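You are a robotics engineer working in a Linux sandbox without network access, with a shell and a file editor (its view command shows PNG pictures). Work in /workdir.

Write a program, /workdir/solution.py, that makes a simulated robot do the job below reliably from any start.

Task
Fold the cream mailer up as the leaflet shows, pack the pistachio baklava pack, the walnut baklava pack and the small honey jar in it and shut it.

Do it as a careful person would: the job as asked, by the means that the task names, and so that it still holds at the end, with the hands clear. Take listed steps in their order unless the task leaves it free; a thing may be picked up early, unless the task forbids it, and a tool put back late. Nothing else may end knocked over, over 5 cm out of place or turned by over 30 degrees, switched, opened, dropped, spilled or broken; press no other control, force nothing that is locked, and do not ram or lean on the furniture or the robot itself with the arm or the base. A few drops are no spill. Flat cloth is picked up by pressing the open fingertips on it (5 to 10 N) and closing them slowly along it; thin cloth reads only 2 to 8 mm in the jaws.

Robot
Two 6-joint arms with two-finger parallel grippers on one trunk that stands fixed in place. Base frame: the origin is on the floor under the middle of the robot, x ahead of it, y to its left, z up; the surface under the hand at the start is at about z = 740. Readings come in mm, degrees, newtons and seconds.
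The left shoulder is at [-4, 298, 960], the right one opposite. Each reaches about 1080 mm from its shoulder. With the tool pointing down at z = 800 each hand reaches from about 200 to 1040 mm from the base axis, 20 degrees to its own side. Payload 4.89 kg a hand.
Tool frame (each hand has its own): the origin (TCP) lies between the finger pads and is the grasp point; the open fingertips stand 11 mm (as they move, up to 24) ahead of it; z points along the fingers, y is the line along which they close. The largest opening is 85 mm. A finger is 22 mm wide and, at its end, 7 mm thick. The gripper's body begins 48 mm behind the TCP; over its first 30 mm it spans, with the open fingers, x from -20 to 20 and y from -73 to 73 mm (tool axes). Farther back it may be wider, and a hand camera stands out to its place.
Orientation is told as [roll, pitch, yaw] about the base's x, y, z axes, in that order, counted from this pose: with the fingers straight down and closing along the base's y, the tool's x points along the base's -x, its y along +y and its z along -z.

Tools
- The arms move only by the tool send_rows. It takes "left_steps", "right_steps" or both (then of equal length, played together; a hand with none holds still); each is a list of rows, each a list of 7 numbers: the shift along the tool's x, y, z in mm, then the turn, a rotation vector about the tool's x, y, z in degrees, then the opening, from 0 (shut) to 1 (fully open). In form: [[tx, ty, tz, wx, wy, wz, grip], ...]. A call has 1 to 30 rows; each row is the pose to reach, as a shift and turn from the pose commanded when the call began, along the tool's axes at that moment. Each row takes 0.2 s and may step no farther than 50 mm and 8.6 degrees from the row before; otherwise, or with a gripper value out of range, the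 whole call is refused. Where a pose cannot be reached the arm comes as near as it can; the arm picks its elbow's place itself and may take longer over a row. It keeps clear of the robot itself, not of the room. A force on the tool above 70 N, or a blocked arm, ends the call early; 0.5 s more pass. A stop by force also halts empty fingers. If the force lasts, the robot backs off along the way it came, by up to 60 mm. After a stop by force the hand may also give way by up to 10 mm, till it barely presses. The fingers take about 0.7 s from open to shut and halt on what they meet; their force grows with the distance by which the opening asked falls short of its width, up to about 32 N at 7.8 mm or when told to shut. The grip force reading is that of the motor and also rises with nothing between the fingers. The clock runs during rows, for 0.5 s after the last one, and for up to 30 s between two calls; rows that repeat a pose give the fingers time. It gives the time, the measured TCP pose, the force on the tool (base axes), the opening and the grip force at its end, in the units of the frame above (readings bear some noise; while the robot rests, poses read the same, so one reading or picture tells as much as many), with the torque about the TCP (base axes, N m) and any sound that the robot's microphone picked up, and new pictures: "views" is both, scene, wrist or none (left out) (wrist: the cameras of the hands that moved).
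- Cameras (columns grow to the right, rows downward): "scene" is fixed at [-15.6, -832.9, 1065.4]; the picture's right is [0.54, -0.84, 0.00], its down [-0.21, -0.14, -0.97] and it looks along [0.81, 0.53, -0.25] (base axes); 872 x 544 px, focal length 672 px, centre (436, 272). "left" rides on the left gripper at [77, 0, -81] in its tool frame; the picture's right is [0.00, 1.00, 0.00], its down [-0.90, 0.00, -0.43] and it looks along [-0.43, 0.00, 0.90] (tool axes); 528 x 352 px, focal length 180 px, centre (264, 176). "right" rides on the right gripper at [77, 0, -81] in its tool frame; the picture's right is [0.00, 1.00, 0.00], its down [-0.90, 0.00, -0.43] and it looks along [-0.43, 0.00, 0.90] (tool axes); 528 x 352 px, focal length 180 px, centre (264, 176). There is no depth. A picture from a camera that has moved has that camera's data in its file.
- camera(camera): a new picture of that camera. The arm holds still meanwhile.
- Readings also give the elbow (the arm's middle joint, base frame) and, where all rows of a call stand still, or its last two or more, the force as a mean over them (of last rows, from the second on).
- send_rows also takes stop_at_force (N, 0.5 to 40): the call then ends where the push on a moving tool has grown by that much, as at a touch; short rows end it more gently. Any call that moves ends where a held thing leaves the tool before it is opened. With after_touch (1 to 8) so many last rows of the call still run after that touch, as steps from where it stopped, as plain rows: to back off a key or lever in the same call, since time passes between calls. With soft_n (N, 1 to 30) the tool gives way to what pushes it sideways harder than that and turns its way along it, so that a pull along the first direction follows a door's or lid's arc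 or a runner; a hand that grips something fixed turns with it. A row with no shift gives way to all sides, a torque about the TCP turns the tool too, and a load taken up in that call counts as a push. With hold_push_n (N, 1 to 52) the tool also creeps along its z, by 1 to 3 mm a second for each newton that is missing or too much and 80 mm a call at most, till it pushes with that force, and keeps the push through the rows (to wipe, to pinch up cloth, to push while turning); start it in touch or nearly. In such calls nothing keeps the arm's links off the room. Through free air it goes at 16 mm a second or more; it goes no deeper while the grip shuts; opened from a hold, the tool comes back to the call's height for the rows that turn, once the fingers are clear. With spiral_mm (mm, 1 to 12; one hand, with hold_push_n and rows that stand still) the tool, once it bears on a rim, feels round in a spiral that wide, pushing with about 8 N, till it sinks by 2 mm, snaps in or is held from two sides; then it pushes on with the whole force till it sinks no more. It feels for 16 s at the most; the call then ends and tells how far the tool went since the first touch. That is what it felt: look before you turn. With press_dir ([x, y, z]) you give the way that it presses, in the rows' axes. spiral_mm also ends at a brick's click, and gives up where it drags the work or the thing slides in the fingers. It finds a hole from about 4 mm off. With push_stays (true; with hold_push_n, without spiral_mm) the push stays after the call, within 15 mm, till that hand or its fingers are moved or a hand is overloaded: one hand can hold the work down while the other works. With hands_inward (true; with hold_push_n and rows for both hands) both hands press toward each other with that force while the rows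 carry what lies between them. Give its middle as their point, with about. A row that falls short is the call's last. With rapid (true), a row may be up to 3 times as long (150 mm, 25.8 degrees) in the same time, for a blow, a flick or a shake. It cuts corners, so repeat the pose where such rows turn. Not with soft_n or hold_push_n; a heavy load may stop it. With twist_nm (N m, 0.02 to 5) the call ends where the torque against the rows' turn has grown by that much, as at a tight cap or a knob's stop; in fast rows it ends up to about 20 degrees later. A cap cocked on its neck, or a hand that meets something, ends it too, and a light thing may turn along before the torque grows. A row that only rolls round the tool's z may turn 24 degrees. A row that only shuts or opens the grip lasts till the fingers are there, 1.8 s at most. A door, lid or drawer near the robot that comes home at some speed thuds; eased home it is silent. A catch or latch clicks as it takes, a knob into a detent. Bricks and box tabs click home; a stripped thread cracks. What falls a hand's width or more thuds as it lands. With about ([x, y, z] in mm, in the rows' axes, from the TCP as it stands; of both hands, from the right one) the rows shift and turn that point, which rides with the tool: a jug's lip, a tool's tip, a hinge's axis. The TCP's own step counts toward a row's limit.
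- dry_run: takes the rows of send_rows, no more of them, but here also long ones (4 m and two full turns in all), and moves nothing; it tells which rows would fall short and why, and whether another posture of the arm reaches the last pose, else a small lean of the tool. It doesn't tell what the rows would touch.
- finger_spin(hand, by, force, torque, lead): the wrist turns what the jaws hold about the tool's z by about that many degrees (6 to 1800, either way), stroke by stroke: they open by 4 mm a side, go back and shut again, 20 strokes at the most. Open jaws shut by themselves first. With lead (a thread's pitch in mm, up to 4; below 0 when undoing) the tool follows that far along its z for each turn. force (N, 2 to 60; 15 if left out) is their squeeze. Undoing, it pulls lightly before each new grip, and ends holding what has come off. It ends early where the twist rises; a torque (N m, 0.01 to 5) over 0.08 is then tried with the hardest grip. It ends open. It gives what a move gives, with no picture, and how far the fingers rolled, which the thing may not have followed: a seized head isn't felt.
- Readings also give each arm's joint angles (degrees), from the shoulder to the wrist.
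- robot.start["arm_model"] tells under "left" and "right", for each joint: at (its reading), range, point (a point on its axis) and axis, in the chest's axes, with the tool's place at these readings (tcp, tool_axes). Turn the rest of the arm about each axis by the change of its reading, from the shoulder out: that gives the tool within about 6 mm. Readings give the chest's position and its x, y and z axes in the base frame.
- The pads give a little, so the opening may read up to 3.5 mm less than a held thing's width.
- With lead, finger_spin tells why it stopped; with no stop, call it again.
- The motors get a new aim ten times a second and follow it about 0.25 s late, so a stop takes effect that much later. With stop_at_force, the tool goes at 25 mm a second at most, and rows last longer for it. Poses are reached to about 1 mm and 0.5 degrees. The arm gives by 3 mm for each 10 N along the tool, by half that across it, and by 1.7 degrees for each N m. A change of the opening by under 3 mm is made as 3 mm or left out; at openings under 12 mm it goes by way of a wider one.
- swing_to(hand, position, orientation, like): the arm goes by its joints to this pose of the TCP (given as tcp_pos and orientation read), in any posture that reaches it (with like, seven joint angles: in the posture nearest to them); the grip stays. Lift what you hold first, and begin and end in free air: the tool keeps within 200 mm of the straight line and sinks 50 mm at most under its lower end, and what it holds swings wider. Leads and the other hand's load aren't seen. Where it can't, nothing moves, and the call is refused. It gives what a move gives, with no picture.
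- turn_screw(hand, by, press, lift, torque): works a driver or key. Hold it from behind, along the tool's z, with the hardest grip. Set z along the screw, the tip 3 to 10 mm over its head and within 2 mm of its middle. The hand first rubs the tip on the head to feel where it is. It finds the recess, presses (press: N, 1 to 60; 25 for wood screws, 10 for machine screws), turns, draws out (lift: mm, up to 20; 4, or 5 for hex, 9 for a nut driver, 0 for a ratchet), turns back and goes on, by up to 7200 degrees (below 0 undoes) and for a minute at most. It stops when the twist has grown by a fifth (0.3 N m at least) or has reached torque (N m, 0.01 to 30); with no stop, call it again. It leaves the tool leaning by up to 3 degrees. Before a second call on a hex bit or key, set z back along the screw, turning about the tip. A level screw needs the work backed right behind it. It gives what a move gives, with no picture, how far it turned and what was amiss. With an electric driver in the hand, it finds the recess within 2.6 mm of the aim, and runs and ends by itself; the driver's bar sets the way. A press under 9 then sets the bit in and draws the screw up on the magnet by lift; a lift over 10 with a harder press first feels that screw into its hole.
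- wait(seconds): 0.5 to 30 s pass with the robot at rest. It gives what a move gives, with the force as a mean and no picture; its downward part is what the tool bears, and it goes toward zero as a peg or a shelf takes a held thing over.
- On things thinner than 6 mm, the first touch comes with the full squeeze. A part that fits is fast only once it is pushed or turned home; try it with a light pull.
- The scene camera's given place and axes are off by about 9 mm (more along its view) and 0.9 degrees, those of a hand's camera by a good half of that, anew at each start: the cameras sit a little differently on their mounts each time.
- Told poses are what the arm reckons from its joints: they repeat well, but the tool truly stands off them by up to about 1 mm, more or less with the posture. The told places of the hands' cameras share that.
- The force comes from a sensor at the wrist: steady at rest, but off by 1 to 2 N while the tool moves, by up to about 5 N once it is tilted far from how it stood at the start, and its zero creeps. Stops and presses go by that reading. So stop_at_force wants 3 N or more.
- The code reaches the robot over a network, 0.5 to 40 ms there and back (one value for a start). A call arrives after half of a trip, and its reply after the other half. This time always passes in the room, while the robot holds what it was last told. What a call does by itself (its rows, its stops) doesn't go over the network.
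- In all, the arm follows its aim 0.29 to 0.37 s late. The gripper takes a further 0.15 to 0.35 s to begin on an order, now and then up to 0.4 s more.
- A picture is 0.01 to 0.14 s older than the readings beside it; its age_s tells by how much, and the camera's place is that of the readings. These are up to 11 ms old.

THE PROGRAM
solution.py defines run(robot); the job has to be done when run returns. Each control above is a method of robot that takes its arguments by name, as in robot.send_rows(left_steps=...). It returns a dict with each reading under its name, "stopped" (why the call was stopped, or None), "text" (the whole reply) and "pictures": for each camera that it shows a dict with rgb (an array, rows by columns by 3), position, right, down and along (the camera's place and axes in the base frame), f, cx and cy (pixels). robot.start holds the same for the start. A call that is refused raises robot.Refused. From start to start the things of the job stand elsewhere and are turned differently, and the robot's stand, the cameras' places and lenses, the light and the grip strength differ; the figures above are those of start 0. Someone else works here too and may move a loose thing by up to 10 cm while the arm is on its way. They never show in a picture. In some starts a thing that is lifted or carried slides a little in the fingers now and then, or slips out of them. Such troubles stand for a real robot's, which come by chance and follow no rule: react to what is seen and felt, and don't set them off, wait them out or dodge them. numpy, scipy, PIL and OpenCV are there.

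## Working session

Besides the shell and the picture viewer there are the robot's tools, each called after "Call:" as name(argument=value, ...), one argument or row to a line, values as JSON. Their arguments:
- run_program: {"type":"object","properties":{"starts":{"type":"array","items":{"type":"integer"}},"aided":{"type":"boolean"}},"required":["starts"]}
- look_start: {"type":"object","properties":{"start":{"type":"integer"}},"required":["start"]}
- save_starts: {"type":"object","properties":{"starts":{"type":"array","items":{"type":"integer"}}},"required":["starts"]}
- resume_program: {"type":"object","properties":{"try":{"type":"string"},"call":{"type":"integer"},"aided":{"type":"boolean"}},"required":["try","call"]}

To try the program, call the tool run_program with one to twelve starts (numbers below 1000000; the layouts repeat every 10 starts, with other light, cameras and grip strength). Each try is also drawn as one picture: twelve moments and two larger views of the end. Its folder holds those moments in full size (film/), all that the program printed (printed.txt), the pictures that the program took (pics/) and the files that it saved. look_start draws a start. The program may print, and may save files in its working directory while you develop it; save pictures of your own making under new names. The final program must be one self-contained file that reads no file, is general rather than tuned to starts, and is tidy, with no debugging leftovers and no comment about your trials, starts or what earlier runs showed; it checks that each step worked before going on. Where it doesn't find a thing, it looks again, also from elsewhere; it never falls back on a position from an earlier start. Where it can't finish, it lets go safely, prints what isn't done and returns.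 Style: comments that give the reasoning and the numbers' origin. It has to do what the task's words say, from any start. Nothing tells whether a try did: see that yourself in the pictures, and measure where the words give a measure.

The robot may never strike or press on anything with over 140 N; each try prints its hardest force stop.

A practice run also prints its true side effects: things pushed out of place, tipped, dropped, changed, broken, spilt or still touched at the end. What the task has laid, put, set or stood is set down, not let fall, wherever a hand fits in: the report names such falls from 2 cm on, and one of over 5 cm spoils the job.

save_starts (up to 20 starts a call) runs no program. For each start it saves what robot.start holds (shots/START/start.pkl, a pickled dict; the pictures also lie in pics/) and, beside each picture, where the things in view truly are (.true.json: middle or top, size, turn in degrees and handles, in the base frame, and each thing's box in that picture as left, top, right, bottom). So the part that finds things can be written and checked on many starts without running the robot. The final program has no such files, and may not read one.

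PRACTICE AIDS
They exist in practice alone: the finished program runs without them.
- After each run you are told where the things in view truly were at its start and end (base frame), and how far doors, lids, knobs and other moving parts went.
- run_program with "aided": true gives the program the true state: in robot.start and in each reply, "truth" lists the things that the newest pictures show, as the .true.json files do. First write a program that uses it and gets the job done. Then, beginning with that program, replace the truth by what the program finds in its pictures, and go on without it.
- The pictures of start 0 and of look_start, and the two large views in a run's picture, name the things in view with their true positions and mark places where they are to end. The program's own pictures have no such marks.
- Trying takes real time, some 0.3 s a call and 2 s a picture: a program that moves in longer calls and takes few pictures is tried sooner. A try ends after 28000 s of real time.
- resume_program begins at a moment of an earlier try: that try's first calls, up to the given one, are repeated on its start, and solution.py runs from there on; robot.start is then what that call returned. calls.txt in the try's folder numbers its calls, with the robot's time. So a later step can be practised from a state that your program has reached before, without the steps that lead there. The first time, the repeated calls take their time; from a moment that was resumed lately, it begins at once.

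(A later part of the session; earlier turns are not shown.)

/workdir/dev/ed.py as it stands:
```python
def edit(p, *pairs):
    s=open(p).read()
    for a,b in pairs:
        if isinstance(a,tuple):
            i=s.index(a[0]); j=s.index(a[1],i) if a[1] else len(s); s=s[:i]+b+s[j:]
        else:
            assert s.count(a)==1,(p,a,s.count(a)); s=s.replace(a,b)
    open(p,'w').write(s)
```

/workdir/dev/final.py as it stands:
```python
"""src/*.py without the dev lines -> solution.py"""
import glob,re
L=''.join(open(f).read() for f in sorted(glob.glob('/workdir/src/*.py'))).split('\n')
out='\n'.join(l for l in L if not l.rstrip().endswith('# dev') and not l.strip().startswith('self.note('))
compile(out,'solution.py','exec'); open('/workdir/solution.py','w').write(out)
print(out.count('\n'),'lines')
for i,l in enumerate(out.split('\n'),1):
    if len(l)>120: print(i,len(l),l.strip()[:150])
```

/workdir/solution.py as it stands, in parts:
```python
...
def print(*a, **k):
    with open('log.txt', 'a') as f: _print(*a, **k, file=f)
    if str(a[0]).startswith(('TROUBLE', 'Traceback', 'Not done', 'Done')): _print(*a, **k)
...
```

```bash
cd /workdir && cat src/10_geom.py src/20_card.py src/25_push.py; python3 dev/final.py; python3 -m pyflakes solution.py 2>&1 | head
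```

```text
"""Fold the cream mailer, pack two baklava packs and a honey jar in it, and shut it.

1. Survey: find the flat blank, true the hand cameras up on its known outline, and find the
   table's edge and the three things.
2. Choose where both arms reach the work, and move those things that would be in the way.
3. Slide the blank's front over the table's edge, where a finger gets under the card. Then follow
   the leaflet while one hand holds the floor down: back and front wall, ears, side walls.
4. Pack the things in the order given, looking at each just before it is gripped.
5. Bend the wings and the tuck in and press the lid home.

Every step is checked, by fitting a model of the creased card to a picture or by the fingers'
opening and the tabs' clicks, and is done again if it has failed. Units are mm, degrees and N.
"""
import re
from collections import namedtuple
from functools import partial
from itertools import combinations, islice, product

import cv2
import numpy as np
from scipy.optimize import least_squares
from scipy.spatial import cKDTree
from scipy.spatial.transform import Rotation

# ---------------------------------------------------------------- geometry (mm, degrees)

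X, Y, Z = np.eye(3)
TABLE = 740.0
HANDS = ('left', 'right')
OTHER = {'left': 'right', 'right': 'left'}
HAND_OF = {-1: 'left', 1: 'right'}      # each hand works on its own side of the box
SIDE_OF = {hand: side for side, hand in HAND_OF.items()}
TOOL_DOWN = np.diag([-1.0, 1.0, -1.0])  # tool axes at orientation [0, 0, 0]


class Trouble(Exception):
    """A step cannot be finished."""


def first(items):
    return items[0]


def last(items):
    return items[-1]


def norm(v):
    return float(np.linalg.norm(v))


def apart(a, b):
    """Shift and turn from one pose (x, y, yaw) on the table to another."""
    return np.r_[b[:2] - a[:2], wrap(b[2] - a[2])]


def unit(v):
    return np.asarray(v, float) / norm(v)


def wrap(angle, period=360):
    return (angle + period / 2) % period - period / 2


def turn(axis, angle):
    return cv2.Rodrigues(unit(axis) * np.radians(angle))[0]


def turn_vector(R):
    return Rotation.from_matrix(R).as_rotvec(degrees=True)


def axes_from(along, camera):
    """Tool axes with the fingers pointing `along` and the camera's side toward `camera`."""
    z = unit(along)
    x = unit(np.asarray(camera, float) - z * (z @ camera))
    return np.column_stack([x, np.cross(z, x), z])


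def leaning(direction, angle):
    """Finger direction that is `angle` off straight down, toward a level direction."""
    a = np.radians(angle)
    return unit([direction[0], direction[1], 0]) * np.sin(a) - Z * np.cos(a)


def on_table(pose, points):
    """Base-frame place of points given relative to a pose (x, y, yaw) on the table."""
    return np.asarray(points, float) @ turn(Z, pose[2]).T + [pose[0], pose[1], TABLE]


def relative(pose, points):
    return (np.asarray(points, float) - [pose[0], pose[1], TABLE]) @ turn(Z, pose[2])


def swung(pose, pivot, angle):
    """A pose on the table, turned about an upright line through `pivot`."""
    return np.r_[(pivot + turn(Z, angle) @ (on_table(pose, np.zeros(3)) - pivot))[:2], pose[2] + angle]


def along_outline(corners, spacing):
    """Points along a closed counter-clockwise outline, and their outward normals."""
    points, normals = [], []
    for a, b in zip(corners, np.roll(corners, -1, axis=0)):
        n = max(1, round(norm(b - a) / spacing))
        d = unit(b - a)
        points += [a + (b - a) * (i + 0.5) / n for i in range(n)]
        normals += [(d[1], -d[0])] * n
    return np.array(points), np.array(normals)


def depth_in(corners, points):
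    """How far plane points lie inside a convex counter-clockwise outline (below 0: outside)."""
    sides = np.roll(corners, -1, axis=0) - corners
    inward = sides[:, ::-1] * [-1, 1] / np.linalg.norm(sides, axis=1, keepdims=True)
    return (points[..., :2] @ inward.T - (corners * inward).sum(1)).min(-1)


# ---------------------------------------------------------------- the arms
# Lengths from the arm model: upper arm 425, forearm 392, then offsets of 134 and 100,
# and 242 from the last wrist joint to the TCP.

SHOULDER = {'left': np.array([60.0, 420, 960]), 'right': np.array([60.0, -420, 960])}
WRIST_SIDE = {'left': -134.0, 'right': 134.0}
FULL_STRETCH = 425.0 + 392.0
ARM_RADIUS = 60.0       # with the joints' caps


def wrist_link(hand, tcp, along):
    """Direction of the 100 mm wrist link, and the forearm's end as seen from the shoulder."""
    wrist = tcp - 242 * along - SHOULDER[hand]
    side = WRIST_SIDE[hand]
    swing = np.arctan2(wrist[1], wrist[0]) - np.arcsin(side / max(140, norm(wrist[:2])))
    across = np.array([-np.sin(swing), np.cos(swing), 0])
    link = unit(np.cross(along, across))
    return link, wrist - side * across - 100 * link


def stretch(hand, tcp, R):
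    return norm(wrist_link(hand, tcp, R[:, 2])[1])


def wrist_bend(link, end):
    """Angle of the joint between the forearm and the wrist link, from -30 up; it stops at 273."""
    span, out = np.clip(norm(end), 100, FULL_STRETCH), norm(end[:2])
    forearm = np.arctan2(out, end[2]) + np.arccos((392 ** 2 + span ** 2 - 425 ** 2) / (2 * 392 * span))
    return (np.degrees(forearm - np.arctan2(link[:2] @ end[:2], link[2] * out)) + 120) % 360 - 30


def spare_reach(hand, tcp, R):
    """How far the arm is from fully stretched, its wrist from the column under the shoulder, and
    (fourfold) the wrist joint from its stop and the hand from the forearm.

    The limits are those of the robot's dry_run: the wrist meets that column within 175 mm, a little
    sooner lower down, and a sharply bent hand meets the forearm some 60 mm from its middle line.
    """
    link, end = wrist_link(hand, tcp, R[:, 2])
    spare = min(FULL_STRETCH - 3 - norm(end), norm([*end[:2], max(end[2], 0)]) - 175 + 0.1 * min(end[2], 0),
                4 * (273 - wrist_bend(link, end)))
    if (SHOULDER[hand] + end - tcp) @ R[:, 2] > -170:
        spare = min(spare, 4 * (distance_to_hand(arm_points(hand, tcp, R)[9:13], tcp, R, 85) - 60))
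    return spare


def arm_points(hand, tcp, R):
    """Points on the middle line of the wrist's links and the forearm, with the elbow up."""
    link, end = wrist_link(hand, tcp, R[:, 2])
    span = min(norm(end), FULL_STRETCH)
    toward = (425 ** 2 - 392 ** 2 + span ** 2) / (2 * span)
    up = unit(Z - unit(end) * unit(end)[2])
    elbow = unit(end) * toward + up * np.sqrt(max(425 ** 2 - toward ** 2, 0))
    wrist = tcp - 242 * R[:, 2]
    joints = [wrist - 15 * R[:, 2], wrist - 100 * link, SHOULDER[hand] + end, SHOULDER[hand] + elbow]
    return np.vstack([np.linspace(a, b, n) for a, b, n in zip(joints, joints[1:], (4, 5, 12))])


def spin_of(hand, tcp, R):
    """Angle of the last joint: 0 with the camera toward the arm, stops at 175 either way."""
    back = -wrist_link(hand, tcp, R[:, 2])[0]
    return np.degrees(np.arctan2(np.cross(back, R[:, 0]) @ R[:, 2], back @ R[:, 0]))


def with_spin(hand, tcp, along, spin):
    return axes_from(along, turn(along, spin) @ -wrist_link(hand, tcp, along)[0])


def tip_ahead(gap):
    """Fingertips ahead of the TCP: 11 when open, 24 when shut, on links 57.5 long."""
    return np.sqrt(57.5 ** 2 - (gap / 2 - 5.5) ** 2) - 33.1


CAMERA_MOUNT = np.array([77.0, 0, -81])
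BOX_CORNERS = np.array([(x, y, z) for x in (-1, 1) for y in (-1, 1) for z in (-1, 1)], float)


def gripper_parts(gap):
    """The hand as boxes (middle, axes, half sizes) in the tool frame, from its silhouette."""
    def block(x0, x1, half_y, z0, z1):
        return (np.array([x0 + x1, 0, z0 + z1]) / 2, np.eye(3),
                np.array([(x1 - x0) / 2, half_y, (z1 - z0) / 2]))

    def bar(a, b, half_x, half_y):
        a, b = np.r_[0, a], np.r_[0, b]
        return (a + b) / 2, axes_from(b - a, X), np.array([half_x, half_y, norm(b - a) / 2])

    parts = []
    y, tip = gap / 2, tip_ahead(gap)
    knuckle_y, knuckle_z = 57 + 5.5 * np.sqrt(gap / 85), -65 - 24.5 * gap / 85
    for s in (1, -1):
        parts += [bar((s * (y + 4), tip), (s * (y + 4), tip - 38), 11, 4),              # pad
                  bar((s * (y + 10), tip - 6), (s * (y + 10), tip - 45), 9, 3.5),        # its back
                  bar((s * (y + 3), tip - 43), (s * (y + 30), tip - 53), 13, 6.5),       # links
                  bar((s * (y + 25.5), tip - 51), (s * (knuckle_y + 2), knuckle_z - 4), 13, 6),
                  bar((s * (y + 7.5), tip - 41), (s * 13, -80), 18.5, 6),
                  bar((s * (knuckle_y + 4), knuckle_z), (s * 30, -84), 13, 8)]
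    tilted = turn(Y, -25)
    return parts + [block(-14, 14, 25, -65, -48), block(-15, 15, 42, -100, -62),        # palm
                    block(-36, 36, 36, -250, -100), block(-53, -29, 15, -121, -79),     # wrist, plug
                    (np.array([52.0, 0, -112]), tilted, np.array([22.0, 8, 6])),        # camera's arm
                    (np.array([80.0, 0, -96]), tilted, np.array([14.0, 15, 14]))]       # camera


# ---------------------------------------------------------------- the mailer
# Box frame: origin on the table under the middle of the floor, x to the right, y toward the
# lid. Panels are given as they lie in the flat blank, measured in pictures from above.

CARD = 3.0
WALL_Y, LID_Y, TUCK_Y = 56.5, 117.5, 226.8      # creases across the blank
EAR_X, WING_X = 89.7, 81.2                      # creases along it
OUTER_X, TOP_X, INNER_X = 93.3, 154.2, 161.1


def convex(points):
    return cv2.convexHull(np.array(points, np.float32))[:, 0].astype(float)


def build_panels():
    """name: (parent, point on the crease, crease axis, outline); parents come first."""
    def both(half):
        return [(s * x, y) for x, y in half for s in (1, -1)]

    def panel(parent, crease, away, outline):
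        return parent, np.array([*crease, CARD / 2]), np.cross(away, Z), convex(outline)

    panels = {
        'floor': panel(None, (0, 0), X, both([(OUTER_X, -WALL_Y), (OUTER_X, WALL_Y)])),
        'front': panel('floor', (0, -WALL_Y), -Y, both([(EAR_X, -WALL_Y), (EAR_X, -LID_Y)])),
        'back': panel('floor', (0, WALL_Y), Y, both([(EAR_X, WALL_Y), (EAR_X, LID_Y)])),
        'lid': panel('back', (0, LID_Y), Y, both([(WING_X, LID_Y), (WING_X, TUCK_Y)])),
        'tuck': panel('lid', (0, TUCK_Y), Y, both([(77.5, TUCK_Y), (77.3, 264), (72, 277), (59, 282)])),
    }
    ear = [(EAR_X, 60), (142, 60), (142, 100), (117, 114), (EAR_X, 115.5)]
    wing = [(WING_X, 119.5), (101, 126.5), (113, 137), (124.5, 151), (133.8, 168),
            (133.8, 202.5), (WING_X, 221)]
    for s in (1, -1):
        def side(parent, x, outline):
            return panel(parent, (s * x, 0), s * X, [(s * a, b) for a, b in outline])

        def strip(x0, half0, x1, half1):
            return [(x0, -half0), (x0, half0), (x1, -half1), (x1, half1)]

        panels['front ear', s] = side('front', EAR_X, [(x, -y) for x, y in ear])
        panels['back ear', s] = side('back', EAR_X, ear)
        panels['wing', s] = side('lid', WING_X, wing)
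        panels['outer', s] = side('floor', OUTER_X, strip(OUTER_X, 58, TOP_X, 58))
        panels['top', s] = side(('outer', s), TOP_X, strip(TOP_X, 54, INNER_X, 54))
        panels['inner', s] = side(('top', s), INNER_X, strip(INNER_X, 53.8, 220, 51))
    return panels


PANELS = build_panels()


def placed(angles):
    """For each panel the turn and shift that carry it from the flat blank to its folded place."""
    frames = {None: (np.eye(3), np.zeros(3))}
    for name, (parent, crease, axis, _) in PANELS.items():
        R, t = frames[parent]
        fold = turn(axis, angles.get(name, 0.0))
        frames[name] = R @ fold, t + R @ (crease - fold @ crease)
    return frames


def flat_outline(spacing):
    """Points and outward normals on the rim of the flat blank, away from cuts between panels."""
    rim = [along_outline(p[3], spacing) for p in PANELS.values()]
    points, normals = (np.vstack(part) for part in zip(*rim))
    free = np.all([depth_in(p[3], points + 6 * normals) < -1 for p in PANELS.values()], axis=0)
    free &= np.hypot(points[:, 0], points[:, 1] + LID_Y) > 14      # the thumb notch
    free &= (abs(points[:, 0]) < 219) | (abs(abs(points[:, 1]) - 30) > 13)      # the tabs
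    n = free.sum()
    return np.c_[points[free], np.full(n, CARD)], np.c_[normals[free], np.zeros(n)]


RIM, RIM_NORMALS = flat_outline(5)


def fingertip_on(point, push, R, gap=0.0):
    """TCP at which the leading corner of the fingertips touches `point`, pushing along `push`."""
    # An edge or face that lies within 6 degrees of the card bears along its whole width.
    lead = np.clip(R.T @ push / 0.1, -1, 1)
    return point - R @ [11 * lead[0], (gap / 2 + 7.5) * lead[1], tip_ahead(gap)]


def between(keys, at):
    """Row of a table of keys (first column ascending) at `at`; the last six columns are the
    finger and camera directions, which come back as tool axes."""
    keys = np.array(keys, float)
    i = min(max(np.searchsorted(keys[:, 0], at) - 1, 0), len(keys) - 2)
    share = np.clip((at - keys[i, 0]) / (keys[i + 1, 0] - keys[i, 0]), 0, 1)
    a, b = (axes_from(k[-6:-3], k[-3:]) for k in keys[i:i + 2])
    R = a @ cv2.Rodrigues(np.radians(turn_vector(a.T @ b)) * share)[0]
    return (keys[i] + (keys[i + 1] - keys[i]) * share)[1:-6], R


def mirrored(side, tcp, R):
    """A right-hand pose in the box frame, carried over to the given side."""
    flip = np.array([side, 1, 1])
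    return tcp * flip, axes_from(R[:, 2] * flip, R[:, 0] * flip)
2399 lines
python3.13: No module named pyflakes
```

```bash
cd /workdir && python3 - <<'E'
exec(open('dev/ed.py').read())
edit('src/10_geom.py',
('''opening and the tabs' clicks, and is done again if it has failed. Units are mm, degrees and N.
''','''opening and the tabs' clicks, and is done again if it has failed. Things are carried low; one that
slips out is looked for, stood up and picked up anew. Units are mm, degrees and N.
'''))
E
python3 dev/final.py
cat > dev/unused.py <<'E'
import ast,re,builtins
src=open('/workdir/solution.py').read(); t=ast.parse(src)
names=set()
for n in ast.walk(t):
    if isinstance(n,(ast.FunctionDef,ast.ClassDef)): names.add(n.name)
    if isinstance(n,ast.Name) and isinstance(n.ctx,ast.Store): names.add(n.id)
    if isinstance(n,ast.arg): names.add(n.arg)
    if isinstance(n,ast.alias): names.add(n.asname or n.name)
    if isinstance(n,ast.Attribute) and isinstance(n.ctx,ast.Store): names.add(n.attr)
loads={n.id for n in ast.walk(t) if isinstance(n,ast.Name) and isinstance(n.ctx,ast.Load)}|{n.attr for n in ast.walk(t) if isinstance(n,ast.Attribute) and isinstance(n.ctx,ast.Load)}
print('unused',sorted(names-loads))
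print('undefined',sorted({n.id for n in ast.walk(t) if isinstance(n,ast.Name)}-names-set(dir(builtins))-{'trouble'}))
print('self.?',sorted({n.attr for n in ast.walk(t) if isinstance(n,ast.Attribute) and isinstance(n.value,ast.Name) and n.value.id in('self','arms','job')}-names))
for f in ast.walk(t):
    if isinstance(f,ast.FunctionDef):
        st={n.id for n in ast.walk(f) if isinstance(n,ast.Name) and isinstance(n.ctx,ast.Store)}|{a.arg for a in f.args.args}
        ld={n.id for n in ast.walk(f) if isinstance(n,ast.Name) and isinstance(n.ctx,ast.Load)}
        if st-ld-{'_','self'}: print(f.name,st-ld-{'_'})
E
python3 dev/unused.py; grep -n "print(" solution.py; cp solution.py /tmp/final_v100.py
```

```text
2400 lines
unused ['_']
undefined []
self.? []
__init__ {'hand'}
2393:        print('Done: the mailer is folded, packed and shut.')
2395:        print(f'Not done: {", ".join(text for text, _ in steps)}; {trouble}.')
2400:            print(f'The {hand} hand is not parked: {trouble}.')
```

```bash
cd /workdir && grep -n -A14 "def __init__(self, camera" solution.py
```

```text
330:    def __init__(self, camera, picture, hands, fix=np.zeros(6)):
331-        self.picture = dict(picture)
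332-        if camera in hands:     # tied to the TCP reading, so that eye and hand share their error
333-            self.picture['position'] = hands[camera][0] + hands[camera][1] @ CAMERA_MOUNT
334-        self.rgb = np.asarray(picture['rgb'], np.float32)
335-        self.light = cv2.GaussianBlur(self.rgb[..., 0], (0, 0), 0.6)   # cream is brightest in red
336-        self.fields = {}        # line fields, by their blur
337-        self.focus = picture['f']
338-        self.centre = np.array([picture['cx'], picture['cy']]) - 0.5
339-        self.correct(fix)
340-        hidden = np.zeros(self.light.shape, np.uint8)
341-        for hand, (tcp, R, gap) in hands.items():
342-            for middle, axes, half in gripper_parts(gap):
343-                corners = tcp + (middle + (BOX_CORNERS * half) @ axes.T) @ R.T
344-                if ((corners - self.eye) @ self.axes[2]).min() > 5:
```

Call:
run_program(
  starts=[60,61,63,66,67],
)

```text
start 60: the program ran to its end; ended at 743 s after 286 calls; force stops 1, the hardest at 70 N; side effects: none; picture: runs/100_start60/film.png
truly, at the start (base frame, mm): cream mailer middle [703.0, -388.0, 741.0], turned -131.0 degrees; pistachio baklava pack middle [865.0, -105.0, 754.0], turned -60.0 degrees; cream mailer inside top [706.0, -390.0, 743.0], turned -131.0 degrees; walnut baklava pack middle [1039.0, -184.0, 754.0], turned -22.0 degrees; small honey jar middle [434.0, -520.0, 756.0], turned 113.0 degrees; cream mailer right inner wall middle [579.0, -533.0, 741.0], turned to 0.0 degrees (shut 90.0, open 0.0); cream mailer right wall top middle [600.0, -508.0, 741.0], turned to 0.0 degrees (shut 90.0, open 0.0); cream mailer right outer wall middle [623.0, -482.0, 741.0], turned to -0.0 degrees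 (shut 90.0, open 0.0); cream mailer right front ear middle [563.0, -419.0, 741.0], turned to -0.0 degrees (shut 90.0, open 0.0); cream mailer right back ear middle [693.0, -531.0, 741.0], turned to 0.0 degrees (shut 90.0, open 0.0); cream mailer right lid wing middle [767.0, -580.0, 741.0], turned to 0.0 degrees (shut 90.0, open 0.0); cream mailer front wall middle [638.0, -331.0, 741.0], turned to 0.0 degrees (shut 90.0, open 0.0); cream mailer back wall middle [769.0, -445.0, 741.0], turned to -0.0 degrees (shut 90.0, open 0.0); cream mailer lid middle [834.0, -500.0, 741.0], turned to -0.0 degrees (shut 90.0, open 0.0); cream mailer left outer wall middle [784.0, -294.0, 741.0], turned to -0.0 degrees (shut 90.0, open 0.0); cream mailer left front ear middle [713.0, -245.0, 741.0], turned to -0.0 degrees (shut 90.0, open 0.0)
truly, at the end (base frame, mm): cream mailer middle [705.0, -320.0, 741.0], turned -107.0 degrees; pistachio baklava pack middle [720.0, -275.0, 757.0], turned -17.0 degrees; cream mailer inside top [709.0, -321.0, 743.0], turned -107.0 degrees; walnut baklava pack middle [706.0, -318.0, 757.0], turned -17.0 degrees; small honey jar middle [687.0, -367.0, 759.0], turned -83.0 degrees; cream mailer right wall top middle [679.0, -406.0, 803.0], turned to 86.3 degrees (shut 90.0, open 0.0); cream mailer front wall middle [651.0, -303.0, 772.0], turned to 89.5 degrees (shut 90.0, open 0.0); cream mailer tuck flap middle [654.0, -304.0, 771.0], turned to 88.1 degrees (shut 90.0, open 0.0); cream mailer right lid wing middle [682.0, -399.0, 778.0], turned to 89.0 degrees (shut 90.0, open 0.0); cream mailer lid middle [706.0, -320.0, 800.0], turned to 91.5 degrees (shut 90.0, open 0.0); cream mailer right inner wall middle [680.0, -403.0, 773.0], turned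 to 93.0 degrees (shut 90.0, open 0.0); cream mailer right outer wall middle [678.0, -410.0, 772.0], turned to 89.6 degrees (shut 90.0, open 0.0); cream mailer left wall top middle [732.0, -234.0, 802.0], turned to 92.6 degrees (shut 90.0, open 0.0); cream mailer left lid wing middle [730.0, -242.0, 778.0], turned to 89.0 degrees (shut 90.0, open 0.0); cream mailer left inner wall middle [731.0, -237.0, 772.0], turned to 86.7 degrees (shut 90.0, open 0.0); cream mailer back wall middle [759.0, -336.0, 772.0], turned to 90.9 degrees (shut 90.0, open 0.0)
truly, parts that move: cream mailer right inner wall turns from 90 (shut) to 0 (open) degrees: 0 at the start, 0 to 110.4 on the way, 93 at the end; cream mailer right wall top turns from 90 (shut) to 0 (open) degrees: 0 at the start, 0 to 99 on the way, 86.3 at the end; cream mailer right outer wall turns from 90 (shut) to 0 (open) degrees: -0 at the start, -0 to 90.4 on the way, 89.6 at the end; cream mailer right front ear turns from 90 (shut) to 0 (open) degrees: -0 at the start, -42.5 to 162 on the way, 89.5 at the end; cream mailer right back ear turns from 90 (shut) to 0 (open) degrees: 0 at the start, -51.8 to 161.3 on the way, 89.5 at the end; cream mailer right lid wing turns from 90 (shut) to 0 (open) degrees: 0 at the start, 0 to 93.4 on the way, 89 at the end; cream mailer front wall turns from 90 (shut) to 0 (open) degrees: 0 at the start, 0 to 150.4 on the way, 89.5 at the end; cream mailer back wall turns from 90 (shut) to 0 (open) degrees: -0 at the start, -1.4 to 152.9 on the way, 90.9 at the end
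Done: the mailer is folded, packed and shut.

start 61: the program ran to its end; ended at 768 s after 304 calls; force stops 0; side effects: none; picture: runs/100_start61/film.png
truly, at the start (base frame, mm): cream mailer middle [747.0, -359.0, 741.0], turned -119.0 degrees; pistachio baklava pack middle [940.0, -162.0, 754.0], turned 164.0 degrees; cream mailer inside top [750.0, -361.0, 743.0], turned -119.0 degrees; walnut baklava pack middle [988.0, -287.0, 754.0], turned -177.0 degrees; small honey jar middle [407.0, -549.0, 756.0], turned 0.0 degrees; cream mailer right front ear middle [616.0, -418.0, 741.0], turned to -0.0 degrees (shut 90.0, open 0.0); cream mailer left front ear middle [728.0, -217.0, 741.0], turned to -0.0 degrees (shut 90.0, open 0.0); cream mailer right inner wall middle [654.0, -526.0, 741.0], turned to 0.0 degrees (shut 90.0, open 0.0); cream mailer right wall top middle [670.0, -497.0, 741.0], turned to 0.0 degrees (shut 90.0, open 0.0); cream mailer right outer wall middle [687.0, -468.0, 741.0], turned to -0.0 degrees (shut 90.0, open 0.0); cream mailer front wall middle [671.0, -317.0, 741.0], turned to 0.0 degrees (shut 90.0, open 0.0); cream mailer left inner wall middle [839.0, -192.0, 741.0], turned to 0.0 degrees (shut 90.0, open 0.0); cream mailer left wall top middle [823.0, -221.0, 741.0], turned to 0.0 degrees (shut 90.0, open 0.0); cream mailer left outer wall middle [807.0, -251.0, 741.0], turned to -0.0 degrees (shut 90.0, open 0.0); cream mailer right back ear middle [766.0, -501.0, 741.0], turned to 0.0 degrees (shut 90.0, open 0.0)
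truly, at the end (base frame, mm): cream mailer middle [708.0, -317.0, 741.0], turned -107.0 degrees; pistachio baklava pack middle [722.0, -270.0, 757.0], turned 164.0 degrees; cream mailer inside top [712.0, -319.0, 743.0], turned -107.0 degrees; walnut baklava pack middle [706.0, -312.0, 757.0], turned 164.0 degrees; small honey jar middle [676.0, -358.0, 759.0], turned 103.0 degrees; cream mailer right wall top middle [683.0, -404.0, 802.0], turned to 91.0 degrees (shut 90.0, open 0.0); cream mailer front wall middle [654.0, -301.0, 772.0], turned to 89.5 degrees (shut 90.0, open 0.0); cream mailer tuck flap middle [657.0, -302.0, 771.0], turned to 88.1 degrees (shut 90.0, open 0.0); cream mailer lid middle [709.0, -318.0, 800.0], turned to 91.5 degrees (shut 90.0, open 0.0); cream mailer right lid wing middle [686.0, -397.0, 778.0], turned to 89.0 degrees (shut 90.0, open 0.0); cream mailer right outer wall middle [682.0, -407.0, 772.0], turned to 89.5 degrees (shut 90.0, open 0.0); cream mailer right inner wall middle [684.0, -400.0, 772.0], turned to 88.3 degrees (shut 90.0, open 0.0); cream mailer left wall top middle [734.0, -231.0, 802.0], turned to 92.6 degrees (shut 90.0, open 0.0); cream mailer left lid wing middle [733.0, -239.0, 778.0], turned to 89.0 degrees (shut 90.0, open 0.0); cream mailer left inner wall middle [733.0, -235.0, 772.0], turned to 86.8 degrees (shut 90.0, open 0.0); cream mailer back wall middle [762.0, -333.0, 772.0], turned to 90.9 degrees (shut 90.0, open 0.0)
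truly, parts that move: cream mailer right front ear turns from 90 (shut) to 0 (open) degrees: -0 at the start, -35.1 to 161.6 on the way, 89.5 at the end; cream mailer left front ear turns from 90 (shut) to 0 (open) degrees: -0 at the start, -35.1 to 162.8 on the way, 89.5 at the end; cream mailer right inner wall turns from 90 (shut) to 0 (open) degrees: 0 at the start, -0.1 to 109.7 on the way, 88.3 at the end; cream mailer right wall top turns from 90 (shut) to 0 (open) degrees: 0 at the start, 0 to 99.1 on the way, 91 at the end; cream mailer right outer wall turns from 90 (shut) to 0 (open) degrees: -0 at the start, -0 to 90.4 on the way, 89.5 at the end; cream mailer front wall turns from 90 (shut) to 0 (open) degrees: 0 at the start, 0 to 148.6 on the way, 89.5 at the end; cream mailer left inner wall turns from 90 (shut) to 0 (open) degrees: 0 at the start, 0 to 109.2 on the way, 86.8 at the end; cream mailer left wall top turns from 90 (shut) to 0 (open) degrees: 0 at the start, 0 to 98.6 on the way, 92.6 at the end
Done: the mailer is folded, packed and shut.

start 63: the program ran to its end; ended at 765 s after 289 calls; force stops 0; side effects: none; picture: runs/100_start63/film.png
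truly, at the start (base frame, mm): cream mailer middle [660.0, -375.0, 741.0], turned -128.0 degrees; pistachio baklava pack middle [987.0, -53.0, 754.0], turned 8.0 degrees; cream mailer inside top [663.0, -377.0, 743.0], turned -128.0 degrees; walnut baklava pack middle [1085.0, -209.0, 754.0], turned 170.0 degrees; small honey jar middle [465.0, -541.0, 756.0], turned -106.0 degrees; cream mailer right inner wall middle [543.0, -527.0, 741.0], turned to 0.0 degrees (shut 90.0, open 0.0); cream mailer right wall top middle [564.0, -500.0, 741.0], turned to 0.0 degrees (shut 90.0, open 0.0); cream mailer right outer wall middle [584.0, -473.0, 741.0], turned to -0.0 degrees (shut 90.0, open 0.0); cream mailer right front ear middle [522.0, -414.0, 741.0], turned to -0.0 degrees (shut 90.0, open 0.0); cream mailer right back ear middle [658.0, -518.0, 741.0], turned to 0.0 degrees (shut 90.0, open 0.0); cream mailer front wall middle [591.0, -322.0, 741.0], turned to 0.0 degrees (shut 90.0, open 0.0); cream mailer right lid wing middle [733.0, -563.0, 741.0], turned to 0.0 degrees (shut 90.0, open 0.0); cream mailer back wall middle [729.0, -428.0, 741.0], turned to -0.0 degrees (shut 90.0, open 0.0); cream mailer left front ear middle [662.0, -232.0, 741.0], turned to -0.0 degrees (shut 90.0, open 0.0); cream mailer lid middle [797.0, -480.0, 741.0], turned to -0.0 degrees (shut 90.0, open 0.0)
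truly, at the end (base frame, mm): cream mailer middle [702.0, -320.0, 741.0], turned -106.0 degrees; pistachio baklava pack middle [717.0, -271.0, 757.0], turned -16.0 degrees; cream mailer inside top [706.0, -321.0, 743.0], turned -106.0 degrees; walnut baklava pack middle [699.0, -313.0, 757.0], turned 164.0 degrees; small honey jar middle [678.0, -362.0, 759.0], turned 59.0 degrees; cream mailer right wall top middle [678.0, -407.0, 802.0], turned to 90.8 degrees (shut 90.0, open 0.0); cream mailer front wall middle [648.0, -304.0, 772.0], turned to 89.5 degrees (shut 90.0, open 0.0); cream mailer tuck flap middle [651.0, -305.0, 771.0], turned to 88.1 degrees (shut 90.0, open 0.0); cream mailer lid middle [703.0, -320.0, 800.0], turned to 91.5 degrees (shut 90.0, open 0.0); cream mailer right lid wing middle [681.0, -399.0, 778.0], turned to 89.0 degrees (shut 90.0, open 0.0); cream mailer right outer wall middle [677.0, -410.0, 772.0], turned to 89.5 degrees (shut 90.0, open 0.0); cream mailer right inner wall middle [679.0, -403.0, 772.0], turned to 88.5 degrees (shut 90.0, open 0.0); cream mailer left wall top middle [727.0, -233.0, 802.0], turned to 91.4 degrees (shut 90.0, open 0.0); cream mailer left lid wing middle [726.0, -241.0, 778.0], turned to 89.0 degrees (shut 90.0, open 0.0); cream mailer left inner wall middle [726.0, -237.0, 772.0], turned to 88.0 degrees (shut 90.0, open 0.0); cream mailer left outer wall middle [728.0, -230.0, 772.0], turned to 89.6 degrees (shut 90.0, open 0.0)
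truly, parts that move: cream mailer right inner wall turns from 90 (shut) to 0 (open) degrees: 0 at the start, 0 to 109 on the way, 88.5 at the end; cream mailer right wall top turns from 90 (shut) to 0 (open) degrees: 0 at the start, -0.1 to 99.1 on the way, 90.8 at the end; cream mailer right outer wall turns from 90 (shut) to 0 (open) degrees: -0 at the start, -0 to 90.4 on the way, 89.5 at the end; cream mailer right front ear turns from 90 (shut) to 0 (open) degrees: -0 at the start, -44.2 to 163.3 on the way, 89.5 at the end; cream mailer right back ear turns from 90 (shut) to 0 (open) degrees: 0 at the start, -44.3 to 160.6 on the way, 89.5 at the end; cream mailer front wall turns from 90 (shut) to 0 (open) degrees: 0 at the start, 0 to 150.8 on the way, 89.5 at the end; cream mailer right lid wing turns from 90 (shut) to 0 (open) degrees: 0 at the start, 0 to 93.2 on the way, 89 at the end; cream mailer back wall turns from 90 (shut) to 0 (open) degrees: -0 at the start, -1.4 to 150.9 on the way, 90.9 at the end
Done: the mailer is folded, packed and shut.

start 66: the program ran to its end; ended at 740 s after 287 calls; force stops 0; side effects: none; picture: runs/100_start66/film.png
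truly, at the start (base frame, mm): cream mailer middle [781.0, 328.0, 741.0], turned -118.0 degrees; pistachio baklava pack middle [862.0, 684.0, 754.0], turned 170.0 degrees; cream mailer inside top [785.0, 326.0, 743.0], turned -118.0 degrees; walnut baklava pack middle [806.0, 579.0, 754.0], turned 102.0 degrees; small honey jar middle [786.0, -65.0, 756.0], turned 94.0 degrees; cream mailer right inner wall middle [691.0, 159.0, 741.0], turned to 0.0 degrees (shut 90.0, open 0.0); cream mailer right wall top middle [707.0, 189.0, 741.0], turned to 0.0 degrees (shut 90.0, open 0.0); cream mailer right outer wall middle [723.0, 219.0, 741.0], turned to -0.0 degrees (shut 90.0, open 0.0); cream mailer right front ear middle [651.0, 267.0, 741.0], turned to -0.0 degrees (shut 90.0, open 0.0); cream mailer right back ear middle [802.0, 186.0, 741.0], turned to 0.0 degrees (shut 90.0, open 0.0); cream mailer front wall middle [705.0, 369.0, 742.0], turned to 0.0 degrees (shut 90.0, open 0.0); cream mailer left front ear middle [760.0, 470.0, 742.0], turned to -0.0 degrees (shut 90.0, open 0.0)
truly, at the end (base frame, mm): cream mailer middle [764.0, 143.0, 741.0], turned -88.0 degrees; cream mailer front wall middle [707.0, 142.0, 772.0], turned to 89.5 degrees (shut 90.0, open 0.0); cream mailer left wall top middle [761.0, 233.0, 802.0], turned to 91.2 degrees (shut 90.0, open 0.0); cream mailer tuck flap middle [710.0, 142.0, 771.0], turned to 88.1 degrees (shut 90.0, open 0.0); cream mailer left lid wing middle [762.0, 226.0, 778.0], turned to 89.0 degrees (shut 90.0, open 0.0); cream mailer left outer wall middle [761.0, 237.0, 772.0], turned to 89.5 degrees (shut 90.0, open 0.0); cream mailer left inner wall middle [761.0, 230.0, 772.0], turned to 88.2 degrees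 (shut 90.0, open 0.0); cream mailer lid middle [764.0, 143.0, 800.0], turned to 91.5 degrees (shut 90.0, open 0.0); cream mailer right wall top middle [766.0, 53.0, 802.0], turned to 91.0 degrees (shut 90.0, open 0.0); cream mailer right lid wing middle [767.0, 61.0, 778.0], turned to 89.0 degrees (shut 90.0, open 0.0); cream mailer right inner wall middle [766.0, 57.0, 772.0], turned to 88.4 degrees (shut 90.0, open 0.0); cream mailer right outer wall middle [766.0, 50.0, 772.0], turned to 89.5 degrees (shut 90.0, open 0.0); cream mailer back wall middle [820.0, 145.0, 772.0], turned to 90.9 degrees (shut 90.0, open 0.0)
truly, parts that move: cream mailer right inner wall turns from 90 (shut) to 0 (open) degrees: 0 at the start, 0 to 109.8 on the way, 88.4 at the end; cream mailer right wall top turns from 90 (shut) to 0 (open) degrees: 0 at the start, 0 to 98.7 on the way, 91 at the end; cream mailer right outer wall turns from 90 (shut) to 0 (open) degrees: -0 at the start, -0 to 90.4 on the way, 89.5 at the end; cream mailer right front ear turns from 90 (shut) to 0 (open) degrees: -0 at the start, -35 to 162.6 on the way, 89.5 at the end; cream mailer right back ear turns from 90 (shut) to 0 (open) degrees: 0 at the start, -27.9 to 161 on the way, 89.5 at the end; cream mailer front wall turns from 90 (shut) to 0 (open) degrees: 0 at the start, 0 to 148.6 on the way, 89.5 at the end; cream mailer left front ear turns from 90 (shut) to 0 (open) degrees: -0 at the start, -35 to 163.5 on the way, 89.5 at the end; cream mailer back wall turns from 90 (shut) to 0 (open) degrees: 0 at the start, -1.3 to 146.8 on the way, 90.9 at the end
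Done: the mailer is folded, packed and shut.

start 67: the program ran to its end; ended at 701 s after 255 calls; force stops 1, the hardest at 70 N; side effects: none; picture: runs/100_start67/film.png
truly, at the start (base frame, mm): cream mailer middle [787.0, 249.0, 741.0], turned -83.0 degrees; pistachio baklava pack middle [735.0, 582.0, 754.0], turned -75.0 degrees; cream mailer inside top [791.0, 250.0, 743.0], turned -83.0 degrees; walnut baklava pack middle [901.0, 619.0, 754.0], turned -10.0 degrees; small honey jar middle [741.0, -57.0, 756.0], turned -45.0 degrees; cream mailer right front ear middle [717.0, 124.0, 741.0], turned to -0.0 degrees (shut 90.0, open 0.0); cream mailer right inner wall middle [811.0, 60.0, 741.0], turned to 0.0 degrees (shut 90.0, open 0.0); cream mailer right wall top middle [807.0, 93.0, 741.0], turned to 0.0 degrees (shut 90.0, open 0.0); cream mailer front wall middle [701.0, 238.0, 741.0], turned to 0.0 degrees (shut 90.0, open 0.0); cream mailer right outer wall middle [803.0, 126.0, 741.0], turned to -0.0 degrees (shut 90.0, open 0.0); cream mailer left front ear middle [688.0, 352.0, 741.0], turned to -0.0 degrees (shut 90.0, open 0.0); cream mailer left inner wall middle [763.0, 439.0, 741.0], turned to 0.0 degrees (shut 90.0, open 0.0); cream mailer left wall top middle [767.0, 406.0, 741.0], turned to 0.0 degrees (shut 90.0, open 0.0); cream mailer left outer wall middle [772.0, 372.0, 741.0], turned to -0.0 degrees (shut 90.0, open 0.0)
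truly, at the end (base frame, mm): cream mailer middle [719.0, 193.0, 741.0], turned -88.0 degrees; cream mailer front wall middle [663.0, 191.0, 772.0], turned to 89.5 degrees (shut 90.0, open 0.0); cream mailer left wall top middle [716.0, 283.0, 802.0], turned to 90.6 degrees (shut 90.0, open 0.0); cream mailer tuck flap middle [666.0, 191.0, 771.0], turned to 88.1 degrees (shut 90.0, open 0.0); cream mailer lid middle [720.0, 193.0, 800.0], turned to 91.5 degrees (shut 90.0, open 0.0); cream mailer left lid wing middle [717.0, 275.0, 778.0], turned to 89.0 degrees (shut 90.0, open 0.0); cream mailer left inner wall middle [716.0, 279.0, 772.0], turned to 88.7 degrees (shut 90.0, open 0.0); cream mailer left outer wall middle [716.0, 286.0, 772.0], turned to 89.5 degrees (shut 90.0, open 0.0); cream mailer right wall top middle [723.0, 103.0, 802.0], turned to 92.5 degrees (shut 90.0, open 0.0); cream mailer right inner wall middle [723.0, 107.0, 772.0], turned to 86.8 degrees (shut 90.0, open 0.0); cream mailer right outer wall middle [723.0, 99.0, 772.0], turned to 89.6 degrees (shut 90.0, open 0.0)
truly, parts that move: cream mailer right front ear turns from 90 (shut) to 0 (open) degrees: -0 at the start, -27.9 to 162.8 on the way, 89.5 at the end; cream mailer right inner wall turns from 90 (shut) to 0 (open) degrees: 0 at the start, -0.1 to 108.1 on the way, 86.8 at the end; cream mailer right wall top turns from 90 (shut) to 0 (open) degrees: 0 at the start, -0.1 to 99 on the way, 92.5 at the end; cream mailer front wall turns from 90 (shut) to 0 (open) degrees: 0 at the start, 0 to 147 on the way, 89.5 at the end; cream mailer right outer wall turns from 90 (shut) to 0 (open) degrees: -0 at the start, -0 to 90.4 on the way, 89.6 at the end; cream mailer left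 front ear turns from 90 (shut) to 0 (open) degrees: -0 at the start, -27.9 to 159.5 on the way, 89.5 at the end; cream mailer left inner wall turns from 90 (shut) to 0 (open) degrees: 0 at the start, 0 to 109.1 on the way, 88.7 at the end; cream mailer left wall top turns from 90 (shut) to 0 (open) degrees: 0 at the start, -0.1 to 98.7 on the way, 90.6 at the end
Done: the mailer is folded, packed and shut.
```

```bash
cd /workdir; head -5 runs/100_start60/calls.txt | cut -c1-250; for s in 60 61 63 66 67; do echo "-- $s"; grep -n -i "stop\|left the tool" runs/100_start$s/calls.txt | grep -v stop_at_force | cut -c1-260 | head; done
```

```text
1 3.6 s send_rows
2 6.5 s send_rows
3 6.5 s camera
4 9.4 s send_rows
5 9.5 s camera
-- 60
-- 61
-- 63
-- 66
-- 67
```

View /workdir/runs/100_start67/film.png

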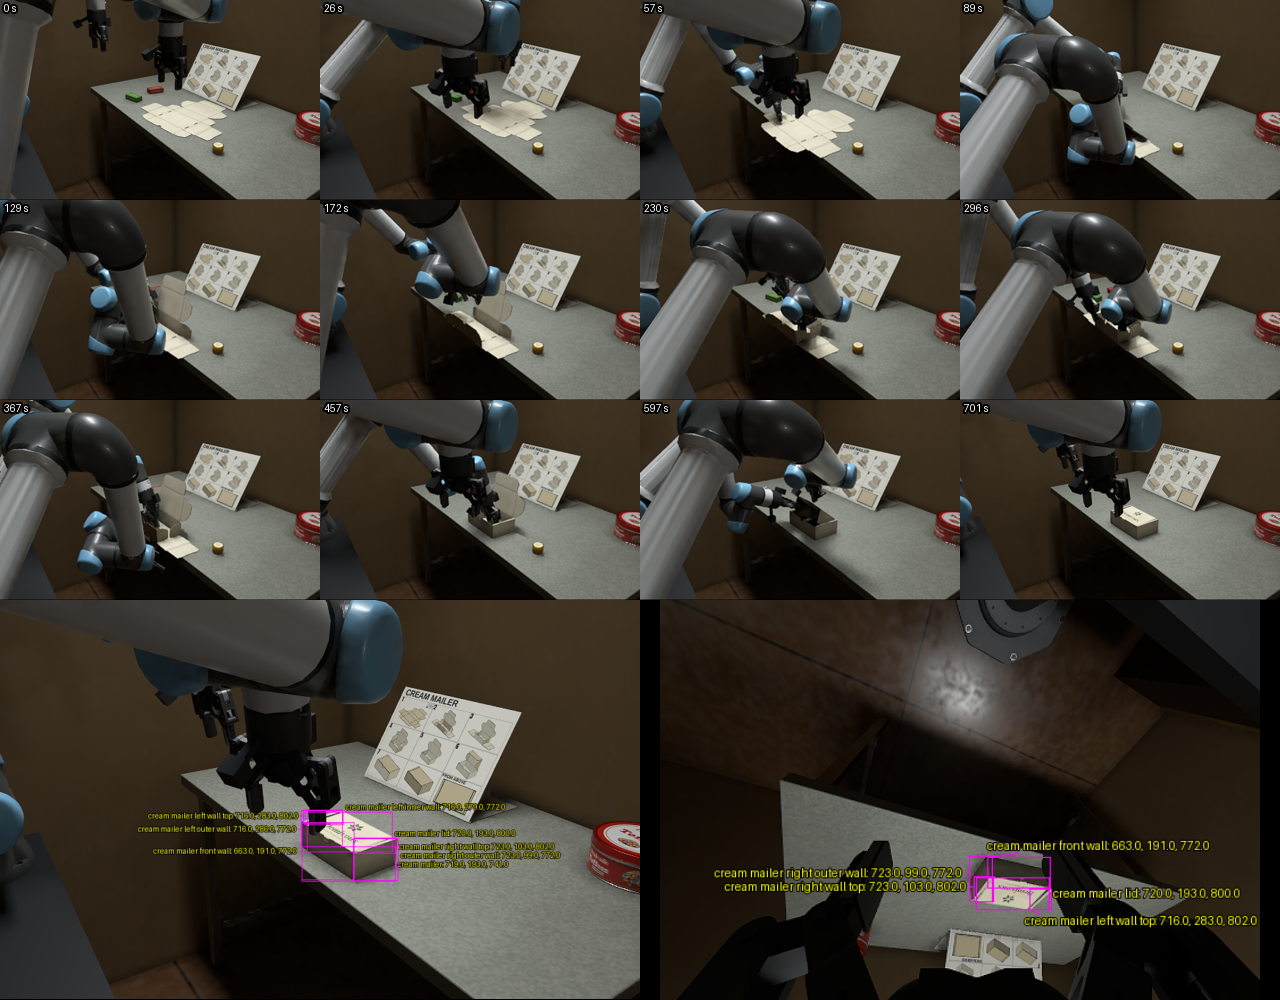

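```bash
cd /workdir && cat src/40_arms.py; grep -h -B2 -A1 "stopped" runs/08[49]*/log.txt | grep -B2 -A1 -i "over 70\|above 70\|70 N\|overload" | cut -c1-220 | head -40
```

```text
# ---------------------------------------------------------------- moving

def blend(hand, start, end, stride, degrees=8.0):
    """Poses from `start` to `end`, `stride` mm and `degrees` apart at most.

    The finger direction and the last joint are blended, so that joint never meets its stop.
    """
    (p0, R0), (p1, R1) = start, end
    spins = spin_of(hand, p0, R0), spin_of(hand, p1, R1)
    change = turn_vector(R0.T @ R1)
    count = int(max(1, np.ceil(norm(p1 - p0) / stride), np.ceil(norm(change) / degrees)))
    while True:
        poses = []
        for u in np.arange(1, count + 1) / count:
            p = p0 + (p1 - p0) * u
            if norm(change) < 20 and abs(spins[1] - spins[0]) < 90:
                poses.append((p, R0 @ cv2.Rodrigues(np.radians(change) * u)[0]))
            else:
                along = unit(R0[:, 2] + (R1[:, 2] - R0[:, 2]) * u)
                poses.append((p, with_spin(hand, p, along, spins[0] + (spins[1] - spins[0]) * u)))
        turns = [norm(turn_vector(a[1].T @ b[1])) for a, b in zip([start] + poses, poses)]
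        if max(turns) <= 8.3 or count > 200:        # a row may turn 8.6 degrees
            return poses
        count += 1 + count // 8


def distance_to_hand(points, tcp, R, gap):
    """Least distance from the points to the hand."""
    local = (points - tcp) @ R
    local = local[np.linalg.norm(local - [0, 0, -100], axis=1) < 230]
    least = 80.0
    for middle, axes, half in gripper_parts(gap) if len(local) else ():
        beyond = np.maximum(abs((local - middle) @ axes) - half, 0)
        least = min(least, np.sqrt((beyond ** 2).sum(1).min()))
    return least


def hand_points(tcp, R, gap):
    """Points on the hand: the corners of its parts and the thirds of their long edges."""
    spots = np.vstack([BOX_CORNERS, BOX_CORNERS * [1, 1, 1 / 3]])
    return tcp + np.vstack([m + (spots * half) @ axes.T for m, axes, half in gripper_parts(gap)]) @ R.T


class Arms:
    """The robot's controls in terms of base-frame poses (TCP, axes) and openings in mm."""

    def __init__(self, robot):
        self.robot = robot
        self.readings = dict(robot.start)
        self.aim = {hand: self.pose(hand) for hand in HANDS}
        self.opening = {hand: min(self.gap(hand), 85.0) for hand in HANDS}
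        self.load = {hand: None for hand in HANDS}      # points of what it carries, in tool axes
        self.fix = {camera: np.zeros(6) for camera in (*HANDS, 'scene')}
        self.clicks = 0         # heard so far
        self.push = {}          # hand: the force with which it was last left pressing

    def take(self, reply):
        self.readings.update({k: v for k, v in reply.items() if v is not None})
        self.clicks += str(reply.get('heard')).count('click')
        return reply

    def pose(self, hand):
        tilt = Rotation.from_euler('xyz', self.readings[hand + '_orientation'], degrees=True)
        return np.array(self.readings[hand + '_tcp_pos'], float), tilt.as_matrix() @ TOOL_DOWN

    def gap(self, hand):
        return float(self.readings[hand + '_finger_gap'])

    def force(self, hand):
        return np.array(self.readings[hand + '_ft_force'], float)

    def grips(self, hand):
        """Whether something keeps the fingers from closing as far as they were told."""
        return self.gap(hand) > self.opening[hand] + 2

    def has_lost(self, hand):
        return self.load[hand] is not None and not self.grips(hand)

    def view(self, camera, picture=None):
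        if picture is None:
            picture = self.take(self.robot.camera(camera=camera))['pictures'][camera]
        hands = {hand: (*self.pose(hand), self.gap(hand)) for hand in HANDS}
        return View(camera, picture, hands, self.fix[camera])

    def steps(self, hand, way, stride):
        """Rows (TCP, axes, opening) through poses (TCP, axes[, opening]), `stride` mm apart."""
        steps, here, opening = [], self.aim[hand], self.opening[hand]
        for tcp, R, *asked in way:
            part = blend(hand, here, (tcp, R), stride)
            openings = np.linspace(opening, asked[0] if asked else opening, len(part) + 1)[1:]
            steps += [(*pose, g) for pose, g in zip(part, openings)]
            here, opening = (tcp, R), openings[-1]
        return steps

    def play(self, steps, **options):
        """Send equally many rows for one hand or both, in as few calls as there may be."""
        done, total, jolts = 0, len(next(iter(steps.values()))), 0
        while done < total:
            # A turn vector is only clear below 180 degrees, so a long turn takes two calls.
            end = next((i for i in range(done, total) if i - done == 30 or any(
                norm(turn_vector(self.aim[hand][1].T @ steps[hand][i][1])) > 160 for hand in steps)), total)
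            for hand in steps:
                p0, R0 = self.aim[hand]
                options[hand + '_steps'] = [
                    np.r_[R0.T @ (p - p0), turn_vector(R0.T @ R), np.clip(g / 85, 0, 1)].tolist()
                    for p, R, g in steps[hand][done:end]]
            reply = self.take(self.robot.send_rows(**options))
            stopped = reply['stopped']
            if stopped:
                row = re.search(r'stopped in row (\d+)', reply['text'])
                end = min(end, done + int(row.group(1))) if row else end
            for hand in steps:
                *aim, self.opening[hand] = steps[hand][end - 1]
                self.aim[hand] = self.pose(hand) if stopped or 'hold_push_n' in options else tuple(aim)
            done = total if stopped else end
            # Card that snaps can jolt the hand that holds it down past the robot's force limit.
            jolted = [hand for hand in self.push if hand not in steps and jolts < 2
                      and re.search(f'{hand} hand.*its limit', reply['text'])]
            for hand in jolted:
                jolts += 1
                self.aim[hand] = self.pose(hand)
                self.press(hand, self.push[hand], 9)
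            # Card that slides out from between the fingers passes for a lost load. Either way, go on.
            if jolted or 'left the tool' in str(stopped) and not any(map(self.has_lost, steps)):
                steps = {hand: self.steps(hand, rows[end - 1:end], 12) + rows[end:] for hand, rows in steps.items()}
                done, total = 0, min(map(len, steps.values()))
        return reply

    def move(self, hand, way, stride=20.0, rest=0, **options):
        """Go through poses, then stay for `rest` rows."""
        steps = self.steps(hand, way, stride)
        last = steps[-1] if steps else (*self.aim[hand], self.opening[hand])
        return self.play({hand: steps + [last] * rest}, **options)

    def fly(self, hand, way, stride=45.0, rest=1):
        """Move through free air, where the pose reached is the best reckoning of the aim."""
        reply = self.move(hand, way, stride, rest)
        self.aim[hand] = self.pose(hand)
        return reply

    def wait(self, seconds):
        self.take(self.robot.wait(seconds=seconds))

    def grip(self, hand, opening):
        return self.move(hand, [(*self.aim[hand], opening)])

    def shift(self, hand, by, stride=20.0):
        tcp, R = self.aim[hand]
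        return self.fly(hand, [(tcp + by, R)], stride)

    def press(self, hand, newtons, rows=7):
        """From just above the work, press down and keep pressing while the other hand moves."""
        self.push[hand] = newtons
        down = (self.aim[hand][1].T @ -Z).tolist()
        return self.move(hand, [], rest=rows, hold_push_n=newtons, press_dir=down, push_stays=True)
```

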